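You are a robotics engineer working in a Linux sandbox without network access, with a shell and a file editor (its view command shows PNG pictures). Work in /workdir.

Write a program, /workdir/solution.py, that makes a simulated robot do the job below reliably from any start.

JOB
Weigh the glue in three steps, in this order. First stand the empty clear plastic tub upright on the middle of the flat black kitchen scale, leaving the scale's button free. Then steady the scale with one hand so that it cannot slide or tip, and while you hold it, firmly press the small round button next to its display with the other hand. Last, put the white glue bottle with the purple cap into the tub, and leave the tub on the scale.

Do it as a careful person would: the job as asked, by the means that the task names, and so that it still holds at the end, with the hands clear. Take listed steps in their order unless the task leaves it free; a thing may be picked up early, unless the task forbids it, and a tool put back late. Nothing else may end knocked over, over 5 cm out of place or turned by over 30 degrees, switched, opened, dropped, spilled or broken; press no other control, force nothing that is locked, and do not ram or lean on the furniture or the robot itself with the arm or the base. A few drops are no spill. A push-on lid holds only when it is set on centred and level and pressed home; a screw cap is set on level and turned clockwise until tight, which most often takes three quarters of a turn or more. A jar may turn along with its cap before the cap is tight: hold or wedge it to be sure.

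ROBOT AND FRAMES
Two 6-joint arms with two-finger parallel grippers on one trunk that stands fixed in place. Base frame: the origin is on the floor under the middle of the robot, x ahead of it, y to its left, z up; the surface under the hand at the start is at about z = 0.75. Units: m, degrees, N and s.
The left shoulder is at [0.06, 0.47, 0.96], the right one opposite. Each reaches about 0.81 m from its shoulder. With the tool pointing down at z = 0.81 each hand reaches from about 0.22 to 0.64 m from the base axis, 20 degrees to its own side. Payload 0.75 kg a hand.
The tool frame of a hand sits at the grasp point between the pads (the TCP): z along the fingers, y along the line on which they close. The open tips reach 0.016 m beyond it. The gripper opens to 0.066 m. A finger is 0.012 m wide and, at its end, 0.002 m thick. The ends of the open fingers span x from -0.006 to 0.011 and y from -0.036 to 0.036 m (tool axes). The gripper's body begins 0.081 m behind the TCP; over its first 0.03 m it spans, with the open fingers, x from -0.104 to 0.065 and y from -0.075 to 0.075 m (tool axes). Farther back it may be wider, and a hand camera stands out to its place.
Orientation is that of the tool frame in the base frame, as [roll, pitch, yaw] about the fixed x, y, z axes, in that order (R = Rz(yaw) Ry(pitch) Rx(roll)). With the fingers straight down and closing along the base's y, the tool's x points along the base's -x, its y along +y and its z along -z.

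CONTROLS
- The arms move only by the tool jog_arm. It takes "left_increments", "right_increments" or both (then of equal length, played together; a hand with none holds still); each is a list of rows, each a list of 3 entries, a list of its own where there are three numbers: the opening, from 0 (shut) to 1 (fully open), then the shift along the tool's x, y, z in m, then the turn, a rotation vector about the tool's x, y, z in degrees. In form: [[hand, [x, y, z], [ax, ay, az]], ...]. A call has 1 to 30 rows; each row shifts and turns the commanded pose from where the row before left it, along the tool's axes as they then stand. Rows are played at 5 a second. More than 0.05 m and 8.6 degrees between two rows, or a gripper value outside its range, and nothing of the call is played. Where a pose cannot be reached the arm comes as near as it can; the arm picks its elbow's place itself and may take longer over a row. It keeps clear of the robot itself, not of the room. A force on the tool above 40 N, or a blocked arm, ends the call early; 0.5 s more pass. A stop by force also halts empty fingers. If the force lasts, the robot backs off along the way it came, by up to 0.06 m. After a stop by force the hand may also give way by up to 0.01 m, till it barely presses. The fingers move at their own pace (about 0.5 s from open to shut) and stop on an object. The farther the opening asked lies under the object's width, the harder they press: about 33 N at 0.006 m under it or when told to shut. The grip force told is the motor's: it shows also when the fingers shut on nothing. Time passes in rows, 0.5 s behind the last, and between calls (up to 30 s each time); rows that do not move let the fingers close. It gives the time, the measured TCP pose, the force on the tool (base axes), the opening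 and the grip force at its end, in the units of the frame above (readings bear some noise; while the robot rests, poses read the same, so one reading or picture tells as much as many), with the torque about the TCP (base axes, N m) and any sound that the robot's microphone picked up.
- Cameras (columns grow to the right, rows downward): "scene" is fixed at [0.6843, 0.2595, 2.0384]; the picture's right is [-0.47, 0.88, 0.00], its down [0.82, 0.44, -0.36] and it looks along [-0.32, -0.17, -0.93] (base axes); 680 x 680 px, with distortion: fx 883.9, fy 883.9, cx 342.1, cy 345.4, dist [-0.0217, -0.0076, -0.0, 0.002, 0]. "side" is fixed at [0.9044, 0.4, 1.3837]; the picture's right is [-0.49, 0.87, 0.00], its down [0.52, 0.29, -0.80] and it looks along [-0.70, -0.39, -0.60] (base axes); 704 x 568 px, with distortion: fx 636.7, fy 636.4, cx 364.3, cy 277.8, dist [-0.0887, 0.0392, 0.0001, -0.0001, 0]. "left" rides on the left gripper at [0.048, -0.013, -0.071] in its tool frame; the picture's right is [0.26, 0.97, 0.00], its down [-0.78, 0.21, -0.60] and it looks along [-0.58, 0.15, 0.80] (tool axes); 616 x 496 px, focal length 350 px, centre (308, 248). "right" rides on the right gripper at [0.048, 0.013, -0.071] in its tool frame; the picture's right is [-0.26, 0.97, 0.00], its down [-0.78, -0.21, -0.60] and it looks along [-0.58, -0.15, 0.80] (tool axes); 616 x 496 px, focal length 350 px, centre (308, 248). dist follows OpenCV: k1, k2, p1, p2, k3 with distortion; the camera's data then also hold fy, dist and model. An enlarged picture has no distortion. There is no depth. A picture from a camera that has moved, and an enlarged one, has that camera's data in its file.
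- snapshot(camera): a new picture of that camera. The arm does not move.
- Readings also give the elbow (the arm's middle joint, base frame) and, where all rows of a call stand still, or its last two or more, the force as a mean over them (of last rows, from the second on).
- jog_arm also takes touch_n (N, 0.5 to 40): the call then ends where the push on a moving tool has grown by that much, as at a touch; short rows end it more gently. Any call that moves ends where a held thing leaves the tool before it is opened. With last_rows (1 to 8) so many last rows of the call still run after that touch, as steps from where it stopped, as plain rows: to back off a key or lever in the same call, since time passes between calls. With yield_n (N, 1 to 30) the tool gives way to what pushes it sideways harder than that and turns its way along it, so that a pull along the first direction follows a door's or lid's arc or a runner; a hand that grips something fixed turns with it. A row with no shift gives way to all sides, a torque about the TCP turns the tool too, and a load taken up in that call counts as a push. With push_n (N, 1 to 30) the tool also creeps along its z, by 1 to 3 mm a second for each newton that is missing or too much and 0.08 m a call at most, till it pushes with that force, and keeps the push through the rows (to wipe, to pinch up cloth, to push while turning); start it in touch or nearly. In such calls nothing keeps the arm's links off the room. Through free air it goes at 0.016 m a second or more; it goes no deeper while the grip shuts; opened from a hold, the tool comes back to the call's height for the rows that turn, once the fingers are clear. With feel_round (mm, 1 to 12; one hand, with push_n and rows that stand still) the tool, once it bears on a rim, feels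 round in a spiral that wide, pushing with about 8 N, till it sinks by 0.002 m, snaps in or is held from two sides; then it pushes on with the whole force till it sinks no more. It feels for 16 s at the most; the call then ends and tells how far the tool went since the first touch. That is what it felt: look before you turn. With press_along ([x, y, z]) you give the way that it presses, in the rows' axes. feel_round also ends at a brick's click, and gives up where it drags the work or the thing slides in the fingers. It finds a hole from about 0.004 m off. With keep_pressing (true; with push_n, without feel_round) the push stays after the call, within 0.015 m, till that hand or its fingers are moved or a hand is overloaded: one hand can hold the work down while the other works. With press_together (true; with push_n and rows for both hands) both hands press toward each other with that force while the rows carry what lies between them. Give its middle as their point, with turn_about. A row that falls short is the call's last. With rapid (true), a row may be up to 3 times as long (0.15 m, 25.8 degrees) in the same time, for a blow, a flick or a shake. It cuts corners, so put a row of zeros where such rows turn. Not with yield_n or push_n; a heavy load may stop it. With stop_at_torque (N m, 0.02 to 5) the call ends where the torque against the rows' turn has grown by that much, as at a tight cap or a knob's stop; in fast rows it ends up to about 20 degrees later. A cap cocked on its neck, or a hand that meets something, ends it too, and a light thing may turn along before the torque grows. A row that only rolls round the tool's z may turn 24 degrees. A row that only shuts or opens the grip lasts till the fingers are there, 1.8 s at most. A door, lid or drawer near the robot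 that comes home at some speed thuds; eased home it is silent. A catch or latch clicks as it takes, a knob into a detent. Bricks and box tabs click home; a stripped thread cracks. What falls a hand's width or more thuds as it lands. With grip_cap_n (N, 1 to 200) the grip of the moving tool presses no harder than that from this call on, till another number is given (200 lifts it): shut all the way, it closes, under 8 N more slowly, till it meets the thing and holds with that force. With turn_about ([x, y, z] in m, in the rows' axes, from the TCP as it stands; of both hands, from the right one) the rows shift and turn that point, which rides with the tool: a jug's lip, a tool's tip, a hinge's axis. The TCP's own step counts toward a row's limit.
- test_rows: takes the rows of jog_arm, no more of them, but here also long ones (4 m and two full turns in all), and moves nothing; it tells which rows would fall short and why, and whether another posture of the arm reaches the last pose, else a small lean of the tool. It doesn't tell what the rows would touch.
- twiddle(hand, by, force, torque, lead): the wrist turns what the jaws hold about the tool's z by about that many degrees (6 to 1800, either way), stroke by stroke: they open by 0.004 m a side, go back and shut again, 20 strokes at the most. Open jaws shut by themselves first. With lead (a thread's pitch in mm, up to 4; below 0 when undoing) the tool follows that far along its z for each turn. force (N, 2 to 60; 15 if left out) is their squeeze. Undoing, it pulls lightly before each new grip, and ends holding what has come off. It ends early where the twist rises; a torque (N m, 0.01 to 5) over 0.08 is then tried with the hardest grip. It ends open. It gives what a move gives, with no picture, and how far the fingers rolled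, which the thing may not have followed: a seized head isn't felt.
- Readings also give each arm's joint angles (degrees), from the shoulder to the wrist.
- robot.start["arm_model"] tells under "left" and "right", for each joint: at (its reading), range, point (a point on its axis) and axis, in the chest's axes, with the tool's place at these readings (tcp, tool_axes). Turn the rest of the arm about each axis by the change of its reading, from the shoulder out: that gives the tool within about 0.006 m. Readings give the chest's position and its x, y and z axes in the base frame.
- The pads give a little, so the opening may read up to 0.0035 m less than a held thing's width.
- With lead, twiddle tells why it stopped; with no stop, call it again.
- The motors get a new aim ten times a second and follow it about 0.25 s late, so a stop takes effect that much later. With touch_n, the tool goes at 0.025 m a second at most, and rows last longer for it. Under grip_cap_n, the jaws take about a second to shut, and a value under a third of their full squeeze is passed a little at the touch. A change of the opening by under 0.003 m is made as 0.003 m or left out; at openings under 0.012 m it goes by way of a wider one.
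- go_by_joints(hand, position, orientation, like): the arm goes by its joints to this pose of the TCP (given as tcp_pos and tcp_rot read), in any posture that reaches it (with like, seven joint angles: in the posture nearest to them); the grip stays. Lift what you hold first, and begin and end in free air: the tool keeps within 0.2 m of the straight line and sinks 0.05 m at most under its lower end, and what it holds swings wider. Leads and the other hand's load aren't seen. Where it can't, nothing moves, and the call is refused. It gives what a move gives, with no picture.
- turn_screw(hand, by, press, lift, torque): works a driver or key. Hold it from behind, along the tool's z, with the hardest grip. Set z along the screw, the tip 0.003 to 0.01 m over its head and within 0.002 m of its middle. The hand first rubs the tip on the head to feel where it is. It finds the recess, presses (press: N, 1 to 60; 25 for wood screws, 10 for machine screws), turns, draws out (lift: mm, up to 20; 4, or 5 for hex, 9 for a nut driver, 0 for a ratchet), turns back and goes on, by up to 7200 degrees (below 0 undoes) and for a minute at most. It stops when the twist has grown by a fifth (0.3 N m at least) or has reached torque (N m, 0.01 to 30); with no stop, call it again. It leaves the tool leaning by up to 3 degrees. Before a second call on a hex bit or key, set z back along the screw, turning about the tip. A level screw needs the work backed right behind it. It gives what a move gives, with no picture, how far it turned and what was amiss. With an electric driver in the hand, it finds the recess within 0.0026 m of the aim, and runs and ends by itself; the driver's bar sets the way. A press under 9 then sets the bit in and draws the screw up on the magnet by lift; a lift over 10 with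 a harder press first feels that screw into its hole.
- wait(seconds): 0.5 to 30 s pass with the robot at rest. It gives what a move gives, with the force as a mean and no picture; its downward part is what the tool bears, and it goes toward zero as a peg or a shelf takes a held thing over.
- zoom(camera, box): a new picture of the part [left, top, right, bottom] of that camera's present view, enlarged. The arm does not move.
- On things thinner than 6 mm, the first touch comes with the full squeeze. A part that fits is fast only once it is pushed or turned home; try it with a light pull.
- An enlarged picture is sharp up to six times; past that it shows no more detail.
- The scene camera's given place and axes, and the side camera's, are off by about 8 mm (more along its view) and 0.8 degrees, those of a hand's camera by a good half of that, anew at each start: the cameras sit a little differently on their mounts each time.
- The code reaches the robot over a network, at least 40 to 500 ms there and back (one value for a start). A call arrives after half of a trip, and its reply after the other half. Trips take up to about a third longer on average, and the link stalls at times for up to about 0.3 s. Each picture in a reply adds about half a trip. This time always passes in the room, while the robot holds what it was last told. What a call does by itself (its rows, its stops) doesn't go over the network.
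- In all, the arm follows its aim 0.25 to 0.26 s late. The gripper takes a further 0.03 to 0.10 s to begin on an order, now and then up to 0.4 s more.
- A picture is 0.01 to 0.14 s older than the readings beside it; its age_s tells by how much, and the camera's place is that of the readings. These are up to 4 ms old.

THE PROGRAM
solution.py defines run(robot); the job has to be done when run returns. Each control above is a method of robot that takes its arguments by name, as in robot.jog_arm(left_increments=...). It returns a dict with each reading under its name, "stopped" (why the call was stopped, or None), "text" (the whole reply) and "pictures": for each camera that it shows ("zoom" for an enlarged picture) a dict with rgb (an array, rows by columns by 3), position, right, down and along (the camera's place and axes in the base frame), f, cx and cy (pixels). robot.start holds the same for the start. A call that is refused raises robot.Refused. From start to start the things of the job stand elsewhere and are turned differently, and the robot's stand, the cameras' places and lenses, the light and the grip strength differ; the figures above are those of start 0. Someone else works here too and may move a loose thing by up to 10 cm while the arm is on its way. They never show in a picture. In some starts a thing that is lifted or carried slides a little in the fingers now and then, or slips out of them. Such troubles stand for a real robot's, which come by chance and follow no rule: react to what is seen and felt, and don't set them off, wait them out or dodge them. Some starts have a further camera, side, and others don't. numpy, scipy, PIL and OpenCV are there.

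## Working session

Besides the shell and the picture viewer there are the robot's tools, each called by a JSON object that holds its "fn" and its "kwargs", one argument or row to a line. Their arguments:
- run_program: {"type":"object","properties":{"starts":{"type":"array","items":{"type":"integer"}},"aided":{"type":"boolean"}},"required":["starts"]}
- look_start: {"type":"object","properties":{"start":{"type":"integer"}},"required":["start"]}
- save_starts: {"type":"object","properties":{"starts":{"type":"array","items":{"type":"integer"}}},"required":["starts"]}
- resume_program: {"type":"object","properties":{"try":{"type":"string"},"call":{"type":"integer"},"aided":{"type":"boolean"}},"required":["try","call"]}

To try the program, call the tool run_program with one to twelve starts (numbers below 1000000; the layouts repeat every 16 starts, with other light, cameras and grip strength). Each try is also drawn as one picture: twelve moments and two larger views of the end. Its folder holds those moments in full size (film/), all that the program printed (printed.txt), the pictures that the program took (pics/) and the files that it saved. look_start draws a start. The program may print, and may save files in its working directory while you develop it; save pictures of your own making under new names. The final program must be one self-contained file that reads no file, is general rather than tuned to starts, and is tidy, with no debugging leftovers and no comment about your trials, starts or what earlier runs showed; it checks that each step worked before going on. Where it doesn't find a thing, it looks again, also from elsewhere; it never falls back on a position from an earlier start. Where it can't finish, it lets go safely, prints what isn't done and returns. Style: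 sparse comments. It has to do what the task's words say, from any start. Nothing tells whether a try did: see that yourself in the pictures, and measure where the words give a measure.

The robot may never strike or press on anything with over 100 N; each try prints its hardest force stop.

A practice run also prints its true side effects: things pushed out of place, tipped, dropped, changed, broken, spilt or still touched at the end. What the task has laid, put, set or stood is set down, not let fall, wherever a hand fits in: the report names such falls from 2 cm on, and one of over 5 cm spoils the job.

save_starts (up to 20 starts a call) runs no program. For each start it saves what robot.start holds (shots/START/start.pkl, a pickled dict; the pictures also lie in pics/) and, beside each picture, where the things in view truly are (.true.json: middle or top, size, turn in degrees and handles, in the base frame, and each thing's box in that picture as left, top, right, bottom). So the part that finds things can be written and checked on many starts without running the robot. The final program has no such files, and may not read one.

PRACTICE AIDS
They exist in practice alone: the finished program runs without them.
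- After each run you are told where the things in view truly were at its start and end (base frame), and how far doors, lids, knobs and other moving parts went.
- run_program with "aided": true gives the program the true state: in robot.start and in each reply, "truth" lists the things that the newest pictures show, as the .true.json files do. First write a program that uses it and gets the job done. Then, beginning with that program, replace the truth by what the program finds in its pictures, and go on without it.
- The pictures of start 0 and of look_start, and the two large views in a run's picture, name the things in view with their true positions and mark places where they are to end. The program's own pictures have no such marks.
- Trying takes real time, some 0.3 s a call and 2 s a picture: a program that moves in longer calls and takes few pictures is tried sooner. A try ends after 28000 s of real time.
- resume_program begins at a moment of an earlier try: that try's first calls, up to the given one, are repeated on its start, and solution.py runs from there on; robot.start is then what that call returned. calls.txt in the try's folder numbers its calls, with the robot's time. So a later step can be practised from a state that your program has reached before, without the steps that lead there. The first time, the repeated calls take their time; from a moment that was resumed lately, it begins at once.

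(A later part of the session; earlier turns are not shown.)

```bash
cd /workdir && cat final.sh && diff -r src src_v4; cmp solution.py final_v4.py; wc solution.py; ls
```

```text
#!/bin/bash
# final.sh -> solution.py without development lines
cd /workdir
cat src/[a-z]_*.py | grep -v '# DEV$' | python -c "
import sys,re
s=sys.stdin.read()
s=re.sub(r'\n{4,}','\n\n\n',s).rstrip()+'\n'
open('solution.py','w').write(s)"
python -m py_compile solution.py && ! grep -nE '\bnote\(|report\(|Spy|DEV|open\(|truth' solution.py && echo final built: $(wc -l < solution.py) lines
diff -r src/g_plan.py src_v4/g_plan.py
34c34
<     for block in [PLATFORM, *blocks, *(finger.placed(tool) for finger in finger_blocks(opening))]:
---
>     for block in [*blocks, *(finger.placed(tool) for finger in finger_blocks(opening))]:
 1401  7743 66503 solution.py
__pycache__
build.sh
core0.py
devlog.py
exp1.py
exp2.py
exp3.py
exp4.py
exp_drop.py
exp_resume.py
exp_slide.py
final.sh
final_v4.py
fing.pkl
geo.py
k1.pkl
k1.py
k2.pkl
k2.py
k3.py
k4.py
k5.py
k6.py
k7.py
k8.py
ld.py
lib.py
m0.png
m1.png
m2.png
mont.py
pics
plot.py
runs
shape.pkl
shots
sl2.py
slides.py
solution.py
src
src_v1
src_v2
src_v3
src_v4
start0
summ.py
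t1.py
t10.py
t11.py
t12.py
t13.py
t14.py
t15.py
t16.py
t17.py
t18.py
t19.py
t2.py
t20.py
t21.py
t22.py
t23.py
t24.py
t25.py
t26.py
t27.py
t28.py
t29.py
t3.py
t4.py
t5.py
t6.py
t7.py
t8.py
t9.py
t_fing.py
t_fing2.py
tr.py
unused.py
vl.py
```

```bash
cd /workdir && ./final.sh; python unused.py; sed -n 1,520p solution.py
```

```text
final built: 1401 lines
unused ['_', '__init__', '__matmul__', 'run']
undefined []
tub_grips {'place'}
long lines []
"""Weigh the glue: tub onto the scale, hold the scale and press its button, glue bottle into the tub."""
import copy
import functools
import itertools

import cv2
import numpy as np
from scipy import fft
from scipy.optimize import least_squares
from scipy.spatial.transform import Rotation

UP = np.array([0.0, 0.0, 1.0])
TABLE = 0.75
SIDE = {"left": 1, "right": -1}


class Trouble(Exception):
    """Something went wrong that looking again and starting the step afresh may mend."""


def unit(v):
    v = np.asarray(v, float)
    return v / np.maximum(np.linalg.norm(v, axis=-1, keepdims=True), 1e-12)


def wrap(angle, period=360.0):
    return (angle + period / 2) % period - period / 2


def heading(degrees):
    return np.array([np.cos(np.radians(degrees)), np.sin(np.radians(degrees)), 0.0])


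def azimuth(v):
    return np.degrees(np.arctan2(v[1], v[0]))


def turn(rotvec):
    return Rotation.from_rotvec(rotvec, degrees=True).as_matrix()


def rotvec(matrix):
    return Rotation.from_matrix(matrix).as_rotvec(degrees=True)


class Pose:
    def __init__(self, p=(0.0, 0.0, 0.0), R=None):
        self.p = np.array(p, float)
        self.R = np.eye(3) if R is None else np.array(R, float)

    def __matmul__(self, other):
        return Pose(self.at(other.p), self.R @ other.R)

    def at(self, points):
        return np.asarray(points, float) @ self.R.T + self.p

    def inv(self):
        return Pose(-self.R.T @ self.p, self.R.T)

    def moved(self, shift):
        return Pose(self.p + shift, self.R)

    def turned(self, rv, about):
        Q = turn(rv)
        return Pose(about + Q @ (self.p - about), Q @ self.R)

    @property
    def yaw(self):
        return azimuth(self.R[:, 0])

    @property
    def lean(self):
        return np.degrees(np.arccos(np.clip(self.R[2, 2], -1, 1)))


def standing(x, y, z, yaw):
    return Pose([x, y, z], turn(UP * yaw))


def upright(pose):
    return standing(*pose.p, pose.yaw)


def fallen(pose):
    return pose.lean > 25


# ---------------------------------------------------------------- pictures

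def sample(image, uv):
    flat = np.asarray(uv, np.float32).reshape(-1, 2)
    padded = np.pad(flat, ((0, -len(flat) % 512), (0, 0))).reshape(-1, 512, 2)
    values = cv2.remap(image, padded, None, cv2.INTER_LINEAR, borderMode=cv2.BORDER_REPLICATE)
    return values.reshape(-1, *image.shape[2:])[:len(flat)].reshape(*uv.shape[:-1], *image.shape[2:])


class View:
    def __init__(self, picture):
        self.rgb = picture["rgb"]
        axes = np.array([picture["right"], picture["down"], picture["along"]], float).T
        self.pose = Pose(picture["position"], Rotation.from_matrix(axes).as_matrix())
        self.f = np.array([picture["f"], picture.get("fy") or picture["f"]])
        self.centre = np.array([picture["cx"], picture["cy"]]) - 0.5
        self.dist = picture.get("dist")
        self.pivot, self.play = self.pose.p, 0.01
        self.smooth = cv2.GaussianBlur(self.rgb.astype(np.float32), (0, 0), 0.8)
        self.clear = np.pad(np.ones(np.array(self.rgb.shape[:2]) - 4, np.float32), 2)

    def project(self, points):
        c = (np.asarray(points, float) - self.pose.p) @ self.pose.R
        x, y = (np.clip(c[..., k] / np.maximum(c[..., 2], 1e-3), -40, 40) for k in (0, 1))
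        if self.dist is not None:
            k1, k2, p1, p2, k3 = self.dist
            r2 = np.minimum(x * x + y * y, 1.0)
            gain = 1 + r2 * (k1 + r2 * (k2 + r2 * k3))
            x, y = (x * gain + 2 * p1 * x * y + p2 * (r2 + 2 * x * x),
                    y * gain + p1 * (r2 + 2 * y * y) + 2 * p2 * x * y)
        return np.stack([x, y], -1) * self.f + self.centre

    def on_plane(self, uv, z):
        n = (np.asarray(uv, float) - self.centre) / self.f
        if self.dist is not None:
            n = cv2.undistortPoints(n.reshape(1, 1, 2), np.eye(3), np.array(self.dist, float)).ravel()
        ray = self.pose.R @ np.r_[n, 1.0]
        return self.pose.p + ray * (z - self.pose.p[2]) / min(ray[2], -1e-3)

    def sees(self, uv):
        return sample(self.clear, uv) > 0.99

    def hide(self, points, margin):
        if ((points - self.pose.p) @ self.pose.R[:, 2]).max() < 0.01:
            return
        mask = np.zeros(self.clear.shape, np.uint8)
        hull = cv2.convexHull(np.round(self.project(points)).astype(np.int32))
        cv2.fillConvexPoly(mask, hull, 1)
        cv2.polylines(mask, [hull], True, 1, 2 * margin + 1)
        self.clear = self.clear * (mask == 0)


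# An edge is a row: point (3), tangent (3), colour weights (3). The weights give the contrast of
# the tangent's left side against its right, seen in the picture; all zero means any contrast.
LIGHT, BLUE, GREY, PURPLE, ANY = (0.33, 0.33, 0.33), (-0.3, 0, 1.0), (-1.3, 0, 1.3), (0, -1.0, 1.0), (0, 0, 0)


def line(a, b, count, colour):
    a, b = np.array(a, float), np.array(b, float)
    t = (np.arange(count)[:, None] + 0.5) / count
    return np.hstack([a + t * (b - a), np.tile(np.r_[unit(b - a), colour], (count, 1))])


def loop(corners, spacing, colour, eye=None):
    """Edges round a closed polygon, evenly spaced (as seen from the eye, if given)."""
    sides = np.roll(corners, -1, axis=0) - corners
    lengths = np.linalg.norm(sides if eye is None else np.cross(sides, unit(corners - eye)), axis=1)
    way = np.r_[0, np.cumsum(lengths)]
    stops = np.arange(spacing / 2, way[-1], spacing)
    k = np.searchsorted(way, stops) - 1
    points = corners[k] + sides[k] * ((stops - way[k]) / lengths[k])[:, None]
    return np.hstack([points, unit(sides[k]), np.tile(colour, (len(k), 1))])


def rounded(length, width, radius, z, centre=(0, 0), steps=8):
    points = []
    for quarter, (sx, sy) in enumerate([(1, 1), (-1, 1), (-1, -1), (1, -1)]):
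        middle = np.array([centre[0] + sx * (length / 2 - radius), centre[1] + sy * (width / 2 - radius), z])
        points += [middle + radius * heading(a) for a in 90 * (quarter + np.linspace(0, 1, steps))]
    return np.array(points)


def oval(length, width, z, power=2.0):
    c = np.array([heading(a)[:2] for a in range(0, 360, 10)])
    return np.c_[np.sign(c) * abs(c) ** (2 / power) * [length / 2, width / 2], np.full(len(c), z)]


def silhouette(view, pose, solid, spacing, colour, behind=()):
    """Edges along a convex solid's outline, less those that lie over the solids in `behind`."""
    def hull(points):
        uv = view.project(pose.at(points)).astype(np.float32)
        order = cv2.convexHull(uv, clockwise=True, returnPoints=False).ravel()
        return order, uv[order]

    edges = loop(solid[hull(solid)[0]], spacing, colour, pose.inv().at(view.pose.p))
    for other in behind:
        shape = hull(other)[1]
        outward = unit(np.roll(shape, -1, axis=0) - shape)[:, ::-1] * [-1, 1]
        offsets = view.project(pose.at(edges[:, :3]))[:, None] - shape
        edges = edges[(offsets * outward).sum(2).max(1) > 0]
    return edges


def trace(view, pose, edges):
    uv = view.project(pose.at(edges[:, :3]))
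    tangent = unit(view.project(pose.at(edges[:, :3] + 1e-4 * edges[:, 3:6])) - uv)
    return uv, tangent[:, ::-1] * [1, -1]


def probe(view, uv, normal, colour, reach, breadth):
    """Offset along the normal, and strength, of the likeliest edge near each point; lines under the breadth don't count."""
    wide = int(2 * breadth)
    steps = 0.5 * np.arange(-int(2 * reach) - wide - 2, int(2 * reach) + wide + 3)
    spots = uv[:, None] + steps[None, :, None] * normal[:, None]
    along = normal[:, None, ::-1] * [1, -1]
    profile = sum(sample(view.smooth, spots + k * along) for k in (-2, 0, 2)) / 3

    def contrast(half):
        change = (np.roll(profile, -half, 1) - np.roll(profile, half, 1)) / (profile.mean(1, keepdims=True) + 6)
        signed = np.einsum("nsc,nc->ns", change, colour)
        return np.maximum(np.where(colour.any(1)[:, None], signed, np.linalg.norm(change, axis=2) * 0.6), 0)

    sharp, inner = contrast(3) * view.sees(spots), slice(wide + 1, -wide - 1)
    left, middle, right = (np.roll(sharp, k, 1)[:, inner] for k in (1, 0, -1))
    strength, steps = np.minimum(middle, contrast(wide)[:, inner]), steps[inner]
    merit = (middle >= left) * (middle > right) * strength / (strength + 0.25) * np.exp(-0.5 * (steps / reach) ** 2)
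    pick = np.arange(len(uv)), merit.argmax(1)
    bend = np.minimum(left + right - 2 * middle, -1e-6)[pick]
    offset = steps[pick[1]] + np.clip(0.25 * (left - right)[pick] / bend, -0.5, 0.5)
    return offset, strength[pick] * (merit[pick] > 0)


def align(view, model, place, spread, reaches):
    """Fit the pose place(x) to the picture's edges; x has a normal prior with this spread.

    Returns x, the share of the visible edges that were found, and the share that was visible."""
    spread = np.array(spread, float)
    x = np.zeros(len(spread))
    for reach in (*reaches, 0):
        pose = place(x * spread)
        edges = model(view, pose)
        uv, normal = trace(view, pose, edges)
        seen = view.sees(uv)
        if seen.sum() < 12:
            return x * spread, 0.0, 0.0
        edges, uv, normal = edges[seen], uv[seen], normal[seen]
        offset, strength = probe(view, uv, normal, edges[:, 6:], reach or 2 * reaches[-1], 2.5 * reaches[-1])
        trust = np.clip((strength - 0.04) / 0.1, 0, 1)
        if not reach:
            return x * spread, float(np.mean(trust * np.exp(-(offset / reaches[-1]) ** 2))), float(seen.mean())
        moved = [view.project(place((x + step) * spread).at(edges[:, :3])) for step in 1e-3 * np.eye(len(x))]
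        slope = np.einsum("knc,nc->nk", np.array(moved) - uv, normal) / 1e-3
        step = np.zeros(len(x))
        for width in (1.0, 0.6, 0.35, 0.35):
            weight = trust / (1 + ((offset - slope @ step) / (width * reach)) ** 2) ** 2 / (0.6 * reach) ** 2
            weighted = slope.T * weight
            step = np.linalg.solve(weighted @ slope + np.eye(len(x)), weighted @ offset - x)
        x = x + step


def overhead_matches(view, z, edges, period, middle, span, count):
    """Best places (x, y, yaw) for flat edges in the picture, rectified onto the plane at height z."""
    cell = 0.002
    xs, ys = (middle[k] + np.arange(-span[k] - 0.15, span[k] + 0.15, cell) for k in (0, 1))
    uv = view.project(np.dstack([*np.meshgrid(xs, ys), np.full((len(ys), len(xs)), z)]))
    flat = np.log(cv2.GaussianBlur(sample(view.smooth, uv), (0, 0), 0.8) + 6)
    seen = cv2.erode(view.sees(uv).astype(np.uint8), np.ones((5, 5)))
    size = [fft.next_fast_len(n) for n in seen.shape]
    layers = []
    for colour in np.unique(edges[:, 6:], axis=0):
        gy, gx = np.gradient(flat @ colour.astype(np.float32))
        slope = np.dstack([gx, gy]) * (seen / np.sqrt(gx * gx + gy * gy + 0.05 ** 2))[..., None]
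        slope = cv2.GaussianBlur(slope.astype(np.float32), (0, 0), 1.0)
        layers.append((fft.fft2(slope[..., 0] + 1j * slope[..., 1], size), edges[(edges[:, 6:] == colour).all(1)]))
    best, best_yaw = np.full(seen.shape, -np.inf), np.zeros(seen.shape)
    for yaw in np.arange(0, period, 4.0):
        spin, total = np.exp(1j * np.radians(yaw)), 0
        for spectrum, part in layers:
            at = (part[:, 0] + 1j * part[:, 1]) * spin / cell
            stencil = np.zeros(size, np.complex64)
            np.add.at(stencil, (np.round(at.imag).astype(int), np.round(at.real).astype(int)),
                      1j * spin * (part[:, 3] + 1j * part[:, 4]))
            total = total + spectrum * np.conj(fft.fft2(stencil))
        score = fft.ifft2(total).real[:len(ys), :len(xs)]
        best_yaw[score > best] = yaw
        best = np.maximum(best, score)
    best[abs(ys - middle[1]) > span[1]] = -np.inf
    best[:, abs(xs - middle[0]) > span[0]] = -np.inf
    found = []
    for _ in range(count):
        row, column = np.unravel_index(best.argmax(), best.shape)
        if best[row, column] > 0:
            found.append(standing(xs[column], ys[row], 0, best_yaw[row, column]))
        best[max(row - 6, 0):row + 7, max(column - 6, 0):column + 7] = -np.inf
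    return found


# ---------------------------------------------------------------- the things (origin: middle of the foot)

SCALE_TOP = 0.018
PAN = np.array([0.0, 0.018, SCALE_TOP])
BUTTON = np.array([0.055, -0.086, SCALE_TOP + 0.003])
HOLD = np.array([-0.064, -0.085, SCALE_TOP])
DISPLAY = rounded(0.060, 0.0243, 0.0001, SCALE_TOP, (0, -0.0868), 2)
SCALE_RIM = rounded(0.169, 0.22, 0.018, SCALE_TOP)
SCALE_LANDMARKS = np.vstack([DISPLAY, SCALE_RIM[::4]])
SCALE_MARKS = np.vstack([
    loop(DISPLAY, 0.002, LIGHT),
    line(BUTTON + [0.0038, 0.0045, 0], BUTTON + [-0.0038, 0.0045, 0], 4, LIGHT),
    line(BUTTON + [-0.001, 0.002, 0], BUTTON + [-0.001, -0.0045, 0], 3, LIGHT),
    line(BUTTON + [0.001, -0.0045, 0], BUTTON + [0.001, 0.002, 0], 3, LIGHT)])
SCALE_EDGES = loop(SCALE_RIM, 0.006, GREY)

TUB_HEIGHT, TUB_FLOOR = 0.07, 0.003
TUB_RIM = rounded(0.19, 0.13, 0.0262, 0.069)
TUB_LIP = np.vstack([TUB_RIM, TUB_RIM - [0, 0, 0.0013]])
TUB_WALL = np.vstack([rounded(0.1824, 0.1224, 0.0224, 0.0677), rounded(0.172, 0.112, 0.0222, 0.004),
                      rounded(0.160, 0.100, 0.016, 0.0)])

BOTTLE_BODY = np.vstack([oval(0.0616, 0.0376, 0.0, 2.6), oval(0.066, 0.0424, 0.004, 2.6), oval(0.066, 0.0424, 0.0945, 2.6),
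                         oval(0.0608, 0.0384, 0.102, 2.6), oval(0.020, 0.020, 0.133)])
COLLAR = np.vstack([oval(0.0292, 0.0292, 0.133), oval(0.0292, 0.0292, 0.148)])
NOZZLE = np.vstack([oval(0.016, 0.016, 0.148), oval(0.0065, 0.0065, 0.175)])
CAP, NECK = 0.146 * UP, 0.14 * UP


def scale_edges(view, pose):
    eye = pose.inv().at(view.pose.p)
    far = np.einsum("nc,nc->n", np.cross(SCALE_EDGES[:, 3:6], UP), eye - SCALE_EDGES[:, :3]) < 0
    return np.vstack([SCALE_MARKS, SCALE_EDGES[far]])


def tub_edges(view, pose):
    return np.vstack([silhouette(view, pose, TUB_LIP, 0.005, BLUE, [TUB_WALL]),
                      silhouette(view, pose, TUB_WALL, 0.005, BLUE, [TUB_LIP])])


def bottle_edges(view, pose):
    in_front = [BOTTLE_BODY] if pose.inv().at(view.pose.p)[2] < COLLAR[0, 2] else []
    return np.vstack([silhouette(view, pose, BOTTLE_BODY, 0.003, ANY, [COLLAR, NOZZLE]),
                      silhouette(view, pose, COLLAR, 0.002, PURPLE, [NOZZLE, *in_front]),
                      silhouette(view, pose, NOZZLE, 0.002, PURPLE, [COLLAR, *in_front])])


def cap_spots(view):
    r, g, b = np.moveaxis(np.log(view.smooth + 6), 2, 0)
    mask = ((b - g > 0.28) & (b - r > -0.12) & (r - g > 0.1) & (view.clear > 0)).astype(np.uint8)
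    _, _, stats, centres = cv2.connectedComponentsWithStats(cv2.morphologyEx(mask, cv2.MORPH_OPEN, np.ones((3, 3))))
    return sorted(zip(stats[1:, cv2.CC_STAT_AREA], centres[1:]), key=lambda spot: -spot[0])


def scale_guesses(view, near, span):
    edges = np.vstack([SCALE_MARKS, SCALE_EDGES])
    return [g.moved(UP * near[2]) for g in overhead_matches(view, near[2] + SCALE_TOP, edges, 360, near, span, 3)]


def tub_guesses(view, near, span):
    edges = loop(TUB_RIM, 0.004, BLUE)
    return [g.moved(UP * near[2]) for g in overhead_matches(view, near[2] + TUB_HEIGHT, edges, 180, near, span, 4)]


def bottle_guesses(view, near, span):
    """Upright, leaning and lying poses that put the cap on a purple spot."""
    attitudes = [turn(UP * yaw) for yaw in range(0, 180, 30)]
    attitudes += [turn(UP * yaw) @ turn([lean, 0, 0]) for lean in (90, 55) for yaw in range(0, 360, 15)]
    guesses = []
    for (area, uv), axes in itertools.product(cap_spots(view)[:4], attitudes):
        cap = view.on_plane(uv, near[2] - ((BOTTLE.points - CAP) @ axes[2]).min())
        size = np.sqrt(area) * np.linalg.norm(cap - view.pose.p) / view.f[0]
        guess = Pose(cap - axes @ CAP, axes)
        if 0.015 < size < 0.05 and (abs(guess.at(BOTTLE.middle) - near)[:2] < span).all():
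            guesses.append(guess)
    return guesses


class Thing:
    def __init__(self, name, edges, guesses, solids, tolerance=0.0006, **shape):
        self.name, self.edges, self.guesses, self.solids = name, edges, guesses, solids
        self.tolerance, self.shape = tolerance, shape
        self.points = np.vstack(solids)
        self.middle = UP * self.points[:, 2].max() / 2

    def blocks(self, pose):
        return [Block(solid.min(0), solid.max(0), pose, **self.shape) for solid in self.solids]

    def bounds(self, pose, margin):
        points = pose.at(self.points)
        return points + np.sign(points - pose.at(self.middle)) * margin

    def foot(self, pose):
        points = pose.at(self.points)
        lowest = points[:, 2].min()
        return np.r_[points[points[:, 2] < lowest + 0.003].mean(0)[:2], lowest]

    def share_in(self, view, pose):
        return view.sees(view.project(pose.at(self.edges(view, pose)[:, :3]))).mean()

    def fit(self, view, guess, slack=0.012, tip=0.01, rise=0.008, spin=12.0):
        """Refine a guess that may be off by `slack` sideways, `rise` in height, `tip` in lean and `spin` in yaw."""
        middle, tip = guess.at(self.middle), 8.0 if fallen(guess) else tip

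        def place(x):
            return guess.turned(x[3:6], middle).moved(x[:3]).turned([x[6], x[7], 0], view.pivot)

        pixels = view.f[0] / np.linalg.norm(middle - view.pose.p)
        reaches = np.clip(pixels * np.geomspace(slack, self.tolerance, 8), 1.5, 40)
        x, found, seen = align(view, self.edges, place, [slack, slack, rise, tip, tip, spin, view.play, view.play], reaches)
        return Sighting(place(x), found, seen)

    def match(self, view, guess, **freedom):
        """Like fit, but it starts again round about when the outline has caught on other edges."""
        best = self.fit(view, guess, **freedom)
        for angle in range(0, 360, 45):
            if best.found < 0.88:
                best = best_of([best, self.fit(view, guess.moved(0.012 * heading(angle)), **{**freedom, "slack": 0.006})])
        return best

    def search(self, view, near, span, **freedom):
        return best_of(self.fit(view, guess, **freedom) for guess in self.guesses(view, near, np.ones(2) * span))


class Sighting:
    def __init__(self, pose, found, seen):
        self.pose, self.found, self.seen = pose, found, seen
        self.merit = found * min(seen / 0.4, 1.0) ** 0.4


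def best_of(sightings):
    return max(sightings, key=lambda sighting: sighting.merit, default=Sighting(Pose(), 0.0, 0.0))


SCALE = Thing("scale", scale_edges, scale_guesses, [np.vstack([SCALE_RIM, SCALE_RIM * [1, 1, 0]])], radius=0.018)
TUB = Thing("tub", tub_edges, tub_guesses, [np.vstack([TUB_LIP, TUB_WALL])], radius=0.026, wall=0.008)
BOTTLE = Thing("glue bottle", bottle_edges, bottle_guesses, [BOTTLE_BODY, np.vstack([COLLAR, NOZZLE])], 0.0009, radius=0.014)
THINGS = [SCALE, TUB, BOTTLE]


# ---------------------------------------------------------------- hand cameras

FULL = 0.066
TIP = np.array([0.0034, 0.0, 0.016])


def nominal_mount(hand):
    s = SIDE[hand]
    axes = np.array([[0.256 * s, 0.9667, 0], [-0.7757, 0.2057 * s, -0.5967], [-0.5768, 0.1528 * s, 0.8025]])
    return Pose([0.048, -0.0127 * s, -0.0703], Rotation.from_matrix(axes.T).as_matrix())


def finger_edges(opening):
    near, far = np.array([0.0085, 0.0004, 0.0162]), np.array([-0.0016, -0.0003, 0.0162])
    edges = np.vstack([line(near, near + 0.035 * np.array([0.202, 0.434, -1]), 24, ANY),
                       line(far, far + 0.05 * np.array([-0.351, 0.096, -1]), 24, ANY),
                       line([near[0], far[1], far[2]], far, 8, ANY)])
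    edges[:, 1] += opening / 2
    return np.vstack([edges, edges * [1, -1, 1, 1, -1, 1, 1, 1, 1]])


def hide_fingers(view, tool, opening):
    blade = [[0.0085, 0, 0.0165], [-0.0016, 0, 0.0165], [0.020, 0.005, -0.04], [0.020, 0.026, -0.04],
             [-0.0215, 0.005, -0.04], [-0.0215, 0.026, -0.04]]
    root = [[x, y, z] for x in (-0.02, 0.022) for y in (0.003, 0.04) for z in (-0.034, -0.05)]
    for part in (blade, root):
        for s in (1, -1):
            view.hide(tool.at((np.array(part) + [0, opening / 2, 0]) * [1, s, 1]), 4)


def calibrate_mount(hand, shots):
    """The camera's true place on the gripper, from the open fingers' outline in (picture, opening) pairs."""
    nominal = nominal_mount(hand)
    across = np.arange(-0.01, 0.0101, 0.0005)
    shifts = np.stack(np.meshgrid(across, across, np.arange(-0.022, 0.0221, 0.002)), -1).reshape(-1, 3) @ nominal.R.T
    views, score = [], 0
    for picture, opening in shots:
        view, edges = View(picture), finger_edges(opening)[::2]
        view.pose = nominal
        gy, gx = np.gradient(np.log(view.smooth + 6), axis=(0, 1))
        xx, yy, xy = (cv2.GaussianBlur(g.sum(2), (0, 0), 1.2) for g in (gx * gx, gy * gy, gx * gy))
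        grain = np.dstack([xx - yy, 2 * xy]) / (xx + yy + 0.03 ** 2)[..., None]
        nx, ny = trace(view, Pose(), edges)[1].T
        uv = view.project(edges[None, :, :3] - shifts[:, None])
        score = score + (sample(grain, uv) * np.c_[nx * nx - ny * ny, 2 * nx * ny]).sum(2).mean(1)
        views.append((view, finger_edges(opening)))

    def refined(start):
        def place(x):
            return start.turned(x[3:], nominal.p).moved(x[:3])

        fits = [align(view, lambda *_: edges, place, [0.003] * 3 + [0.4] * 3, (5, 3, 2, 1.5, 1.5)) for view, edges in views]
        weights = np.array([found for _, found, _ in fits]) ** 4 + 1e-9
        return Sighting(place(np.average([x for x, _, _ in fits], 0, weights)), np.mean([found for _, found, _ in fits]), 1.0)

    sightings = []
    for _ in range(8):
        shift = shifts[score.argmax()]
        sightings.append(refined(Pose(-shift)))
        score[np.linalg.norm(shifts - shift, axis=1) < 0.003] = -np.inf
    return best_of(sightings).pose.inv() @ nominal


# ---------------------------------------------------------------- arm geometry

SHOULDER = {hand: np.array([0.06, 0.47 * s, 0.96]) for hand, s in SIDE.items()}
UPPER_ARM, FOREARM, WRIST = 0.306, 0.300, 0.200
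DEAD_BAND = np.array([0.2, 1.1, 0.35])
DOWN = np.diag([-1.0, 1.0, -1.0])


def hand_axes(facing, forward=0.0, leftward=0.0):
    """Tool axes with the camera facing this azimuth and the fingers leaning forward and to its left."""
    return turn(UP * facing) @ turn([leftward, -forward, 0]) @ DOWN


def hand_angles(R):
    top = -R[:, 2]
    swing = unit(np.cross(UP, top)) * np.degrees(np.arccos(np.clip(top[2], -1, 1)))
    facing = azimuth((turn(swing).T @ R @ DOWN)[:, 0])
    lean = turn(-UP * facing) @ swing
    return np.array([facing, -lean[1], lean[0]])


def posture(hand, tool):
    """Elbow, wrist and strain of the arm at this tool pose; a strain over 1 is out of reach."""
    wrist = tool.at([0, 0, -WRIST])
    span = wrist - SHOULDER[hand]
    length, out = np.linalg.norm(span), unit(span)
    across = unit(np.cross(UP, out))
    along = min((UPPER_ARM ** 2 - FOREARM ** 2 + length ** 2) / (2 * length), UPPER_ARM)
    elbow = SHOULDER[hand] + along * out + np.sqrt(UPPER_ARM ** 2 - along ** 2) * np.cross(out, across)
    fore, fingers = unit(wrist - elbow), tool.R[:, 2]
    hinge = unit(np.cross(fore, fingers))
    bend = np.degrees(np.arccos(np.clip(fore @ fingers, -1, 1)))
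    roll = np.degrees(np.arccos(np.clip(hinge @ across, -1, 1)))
```

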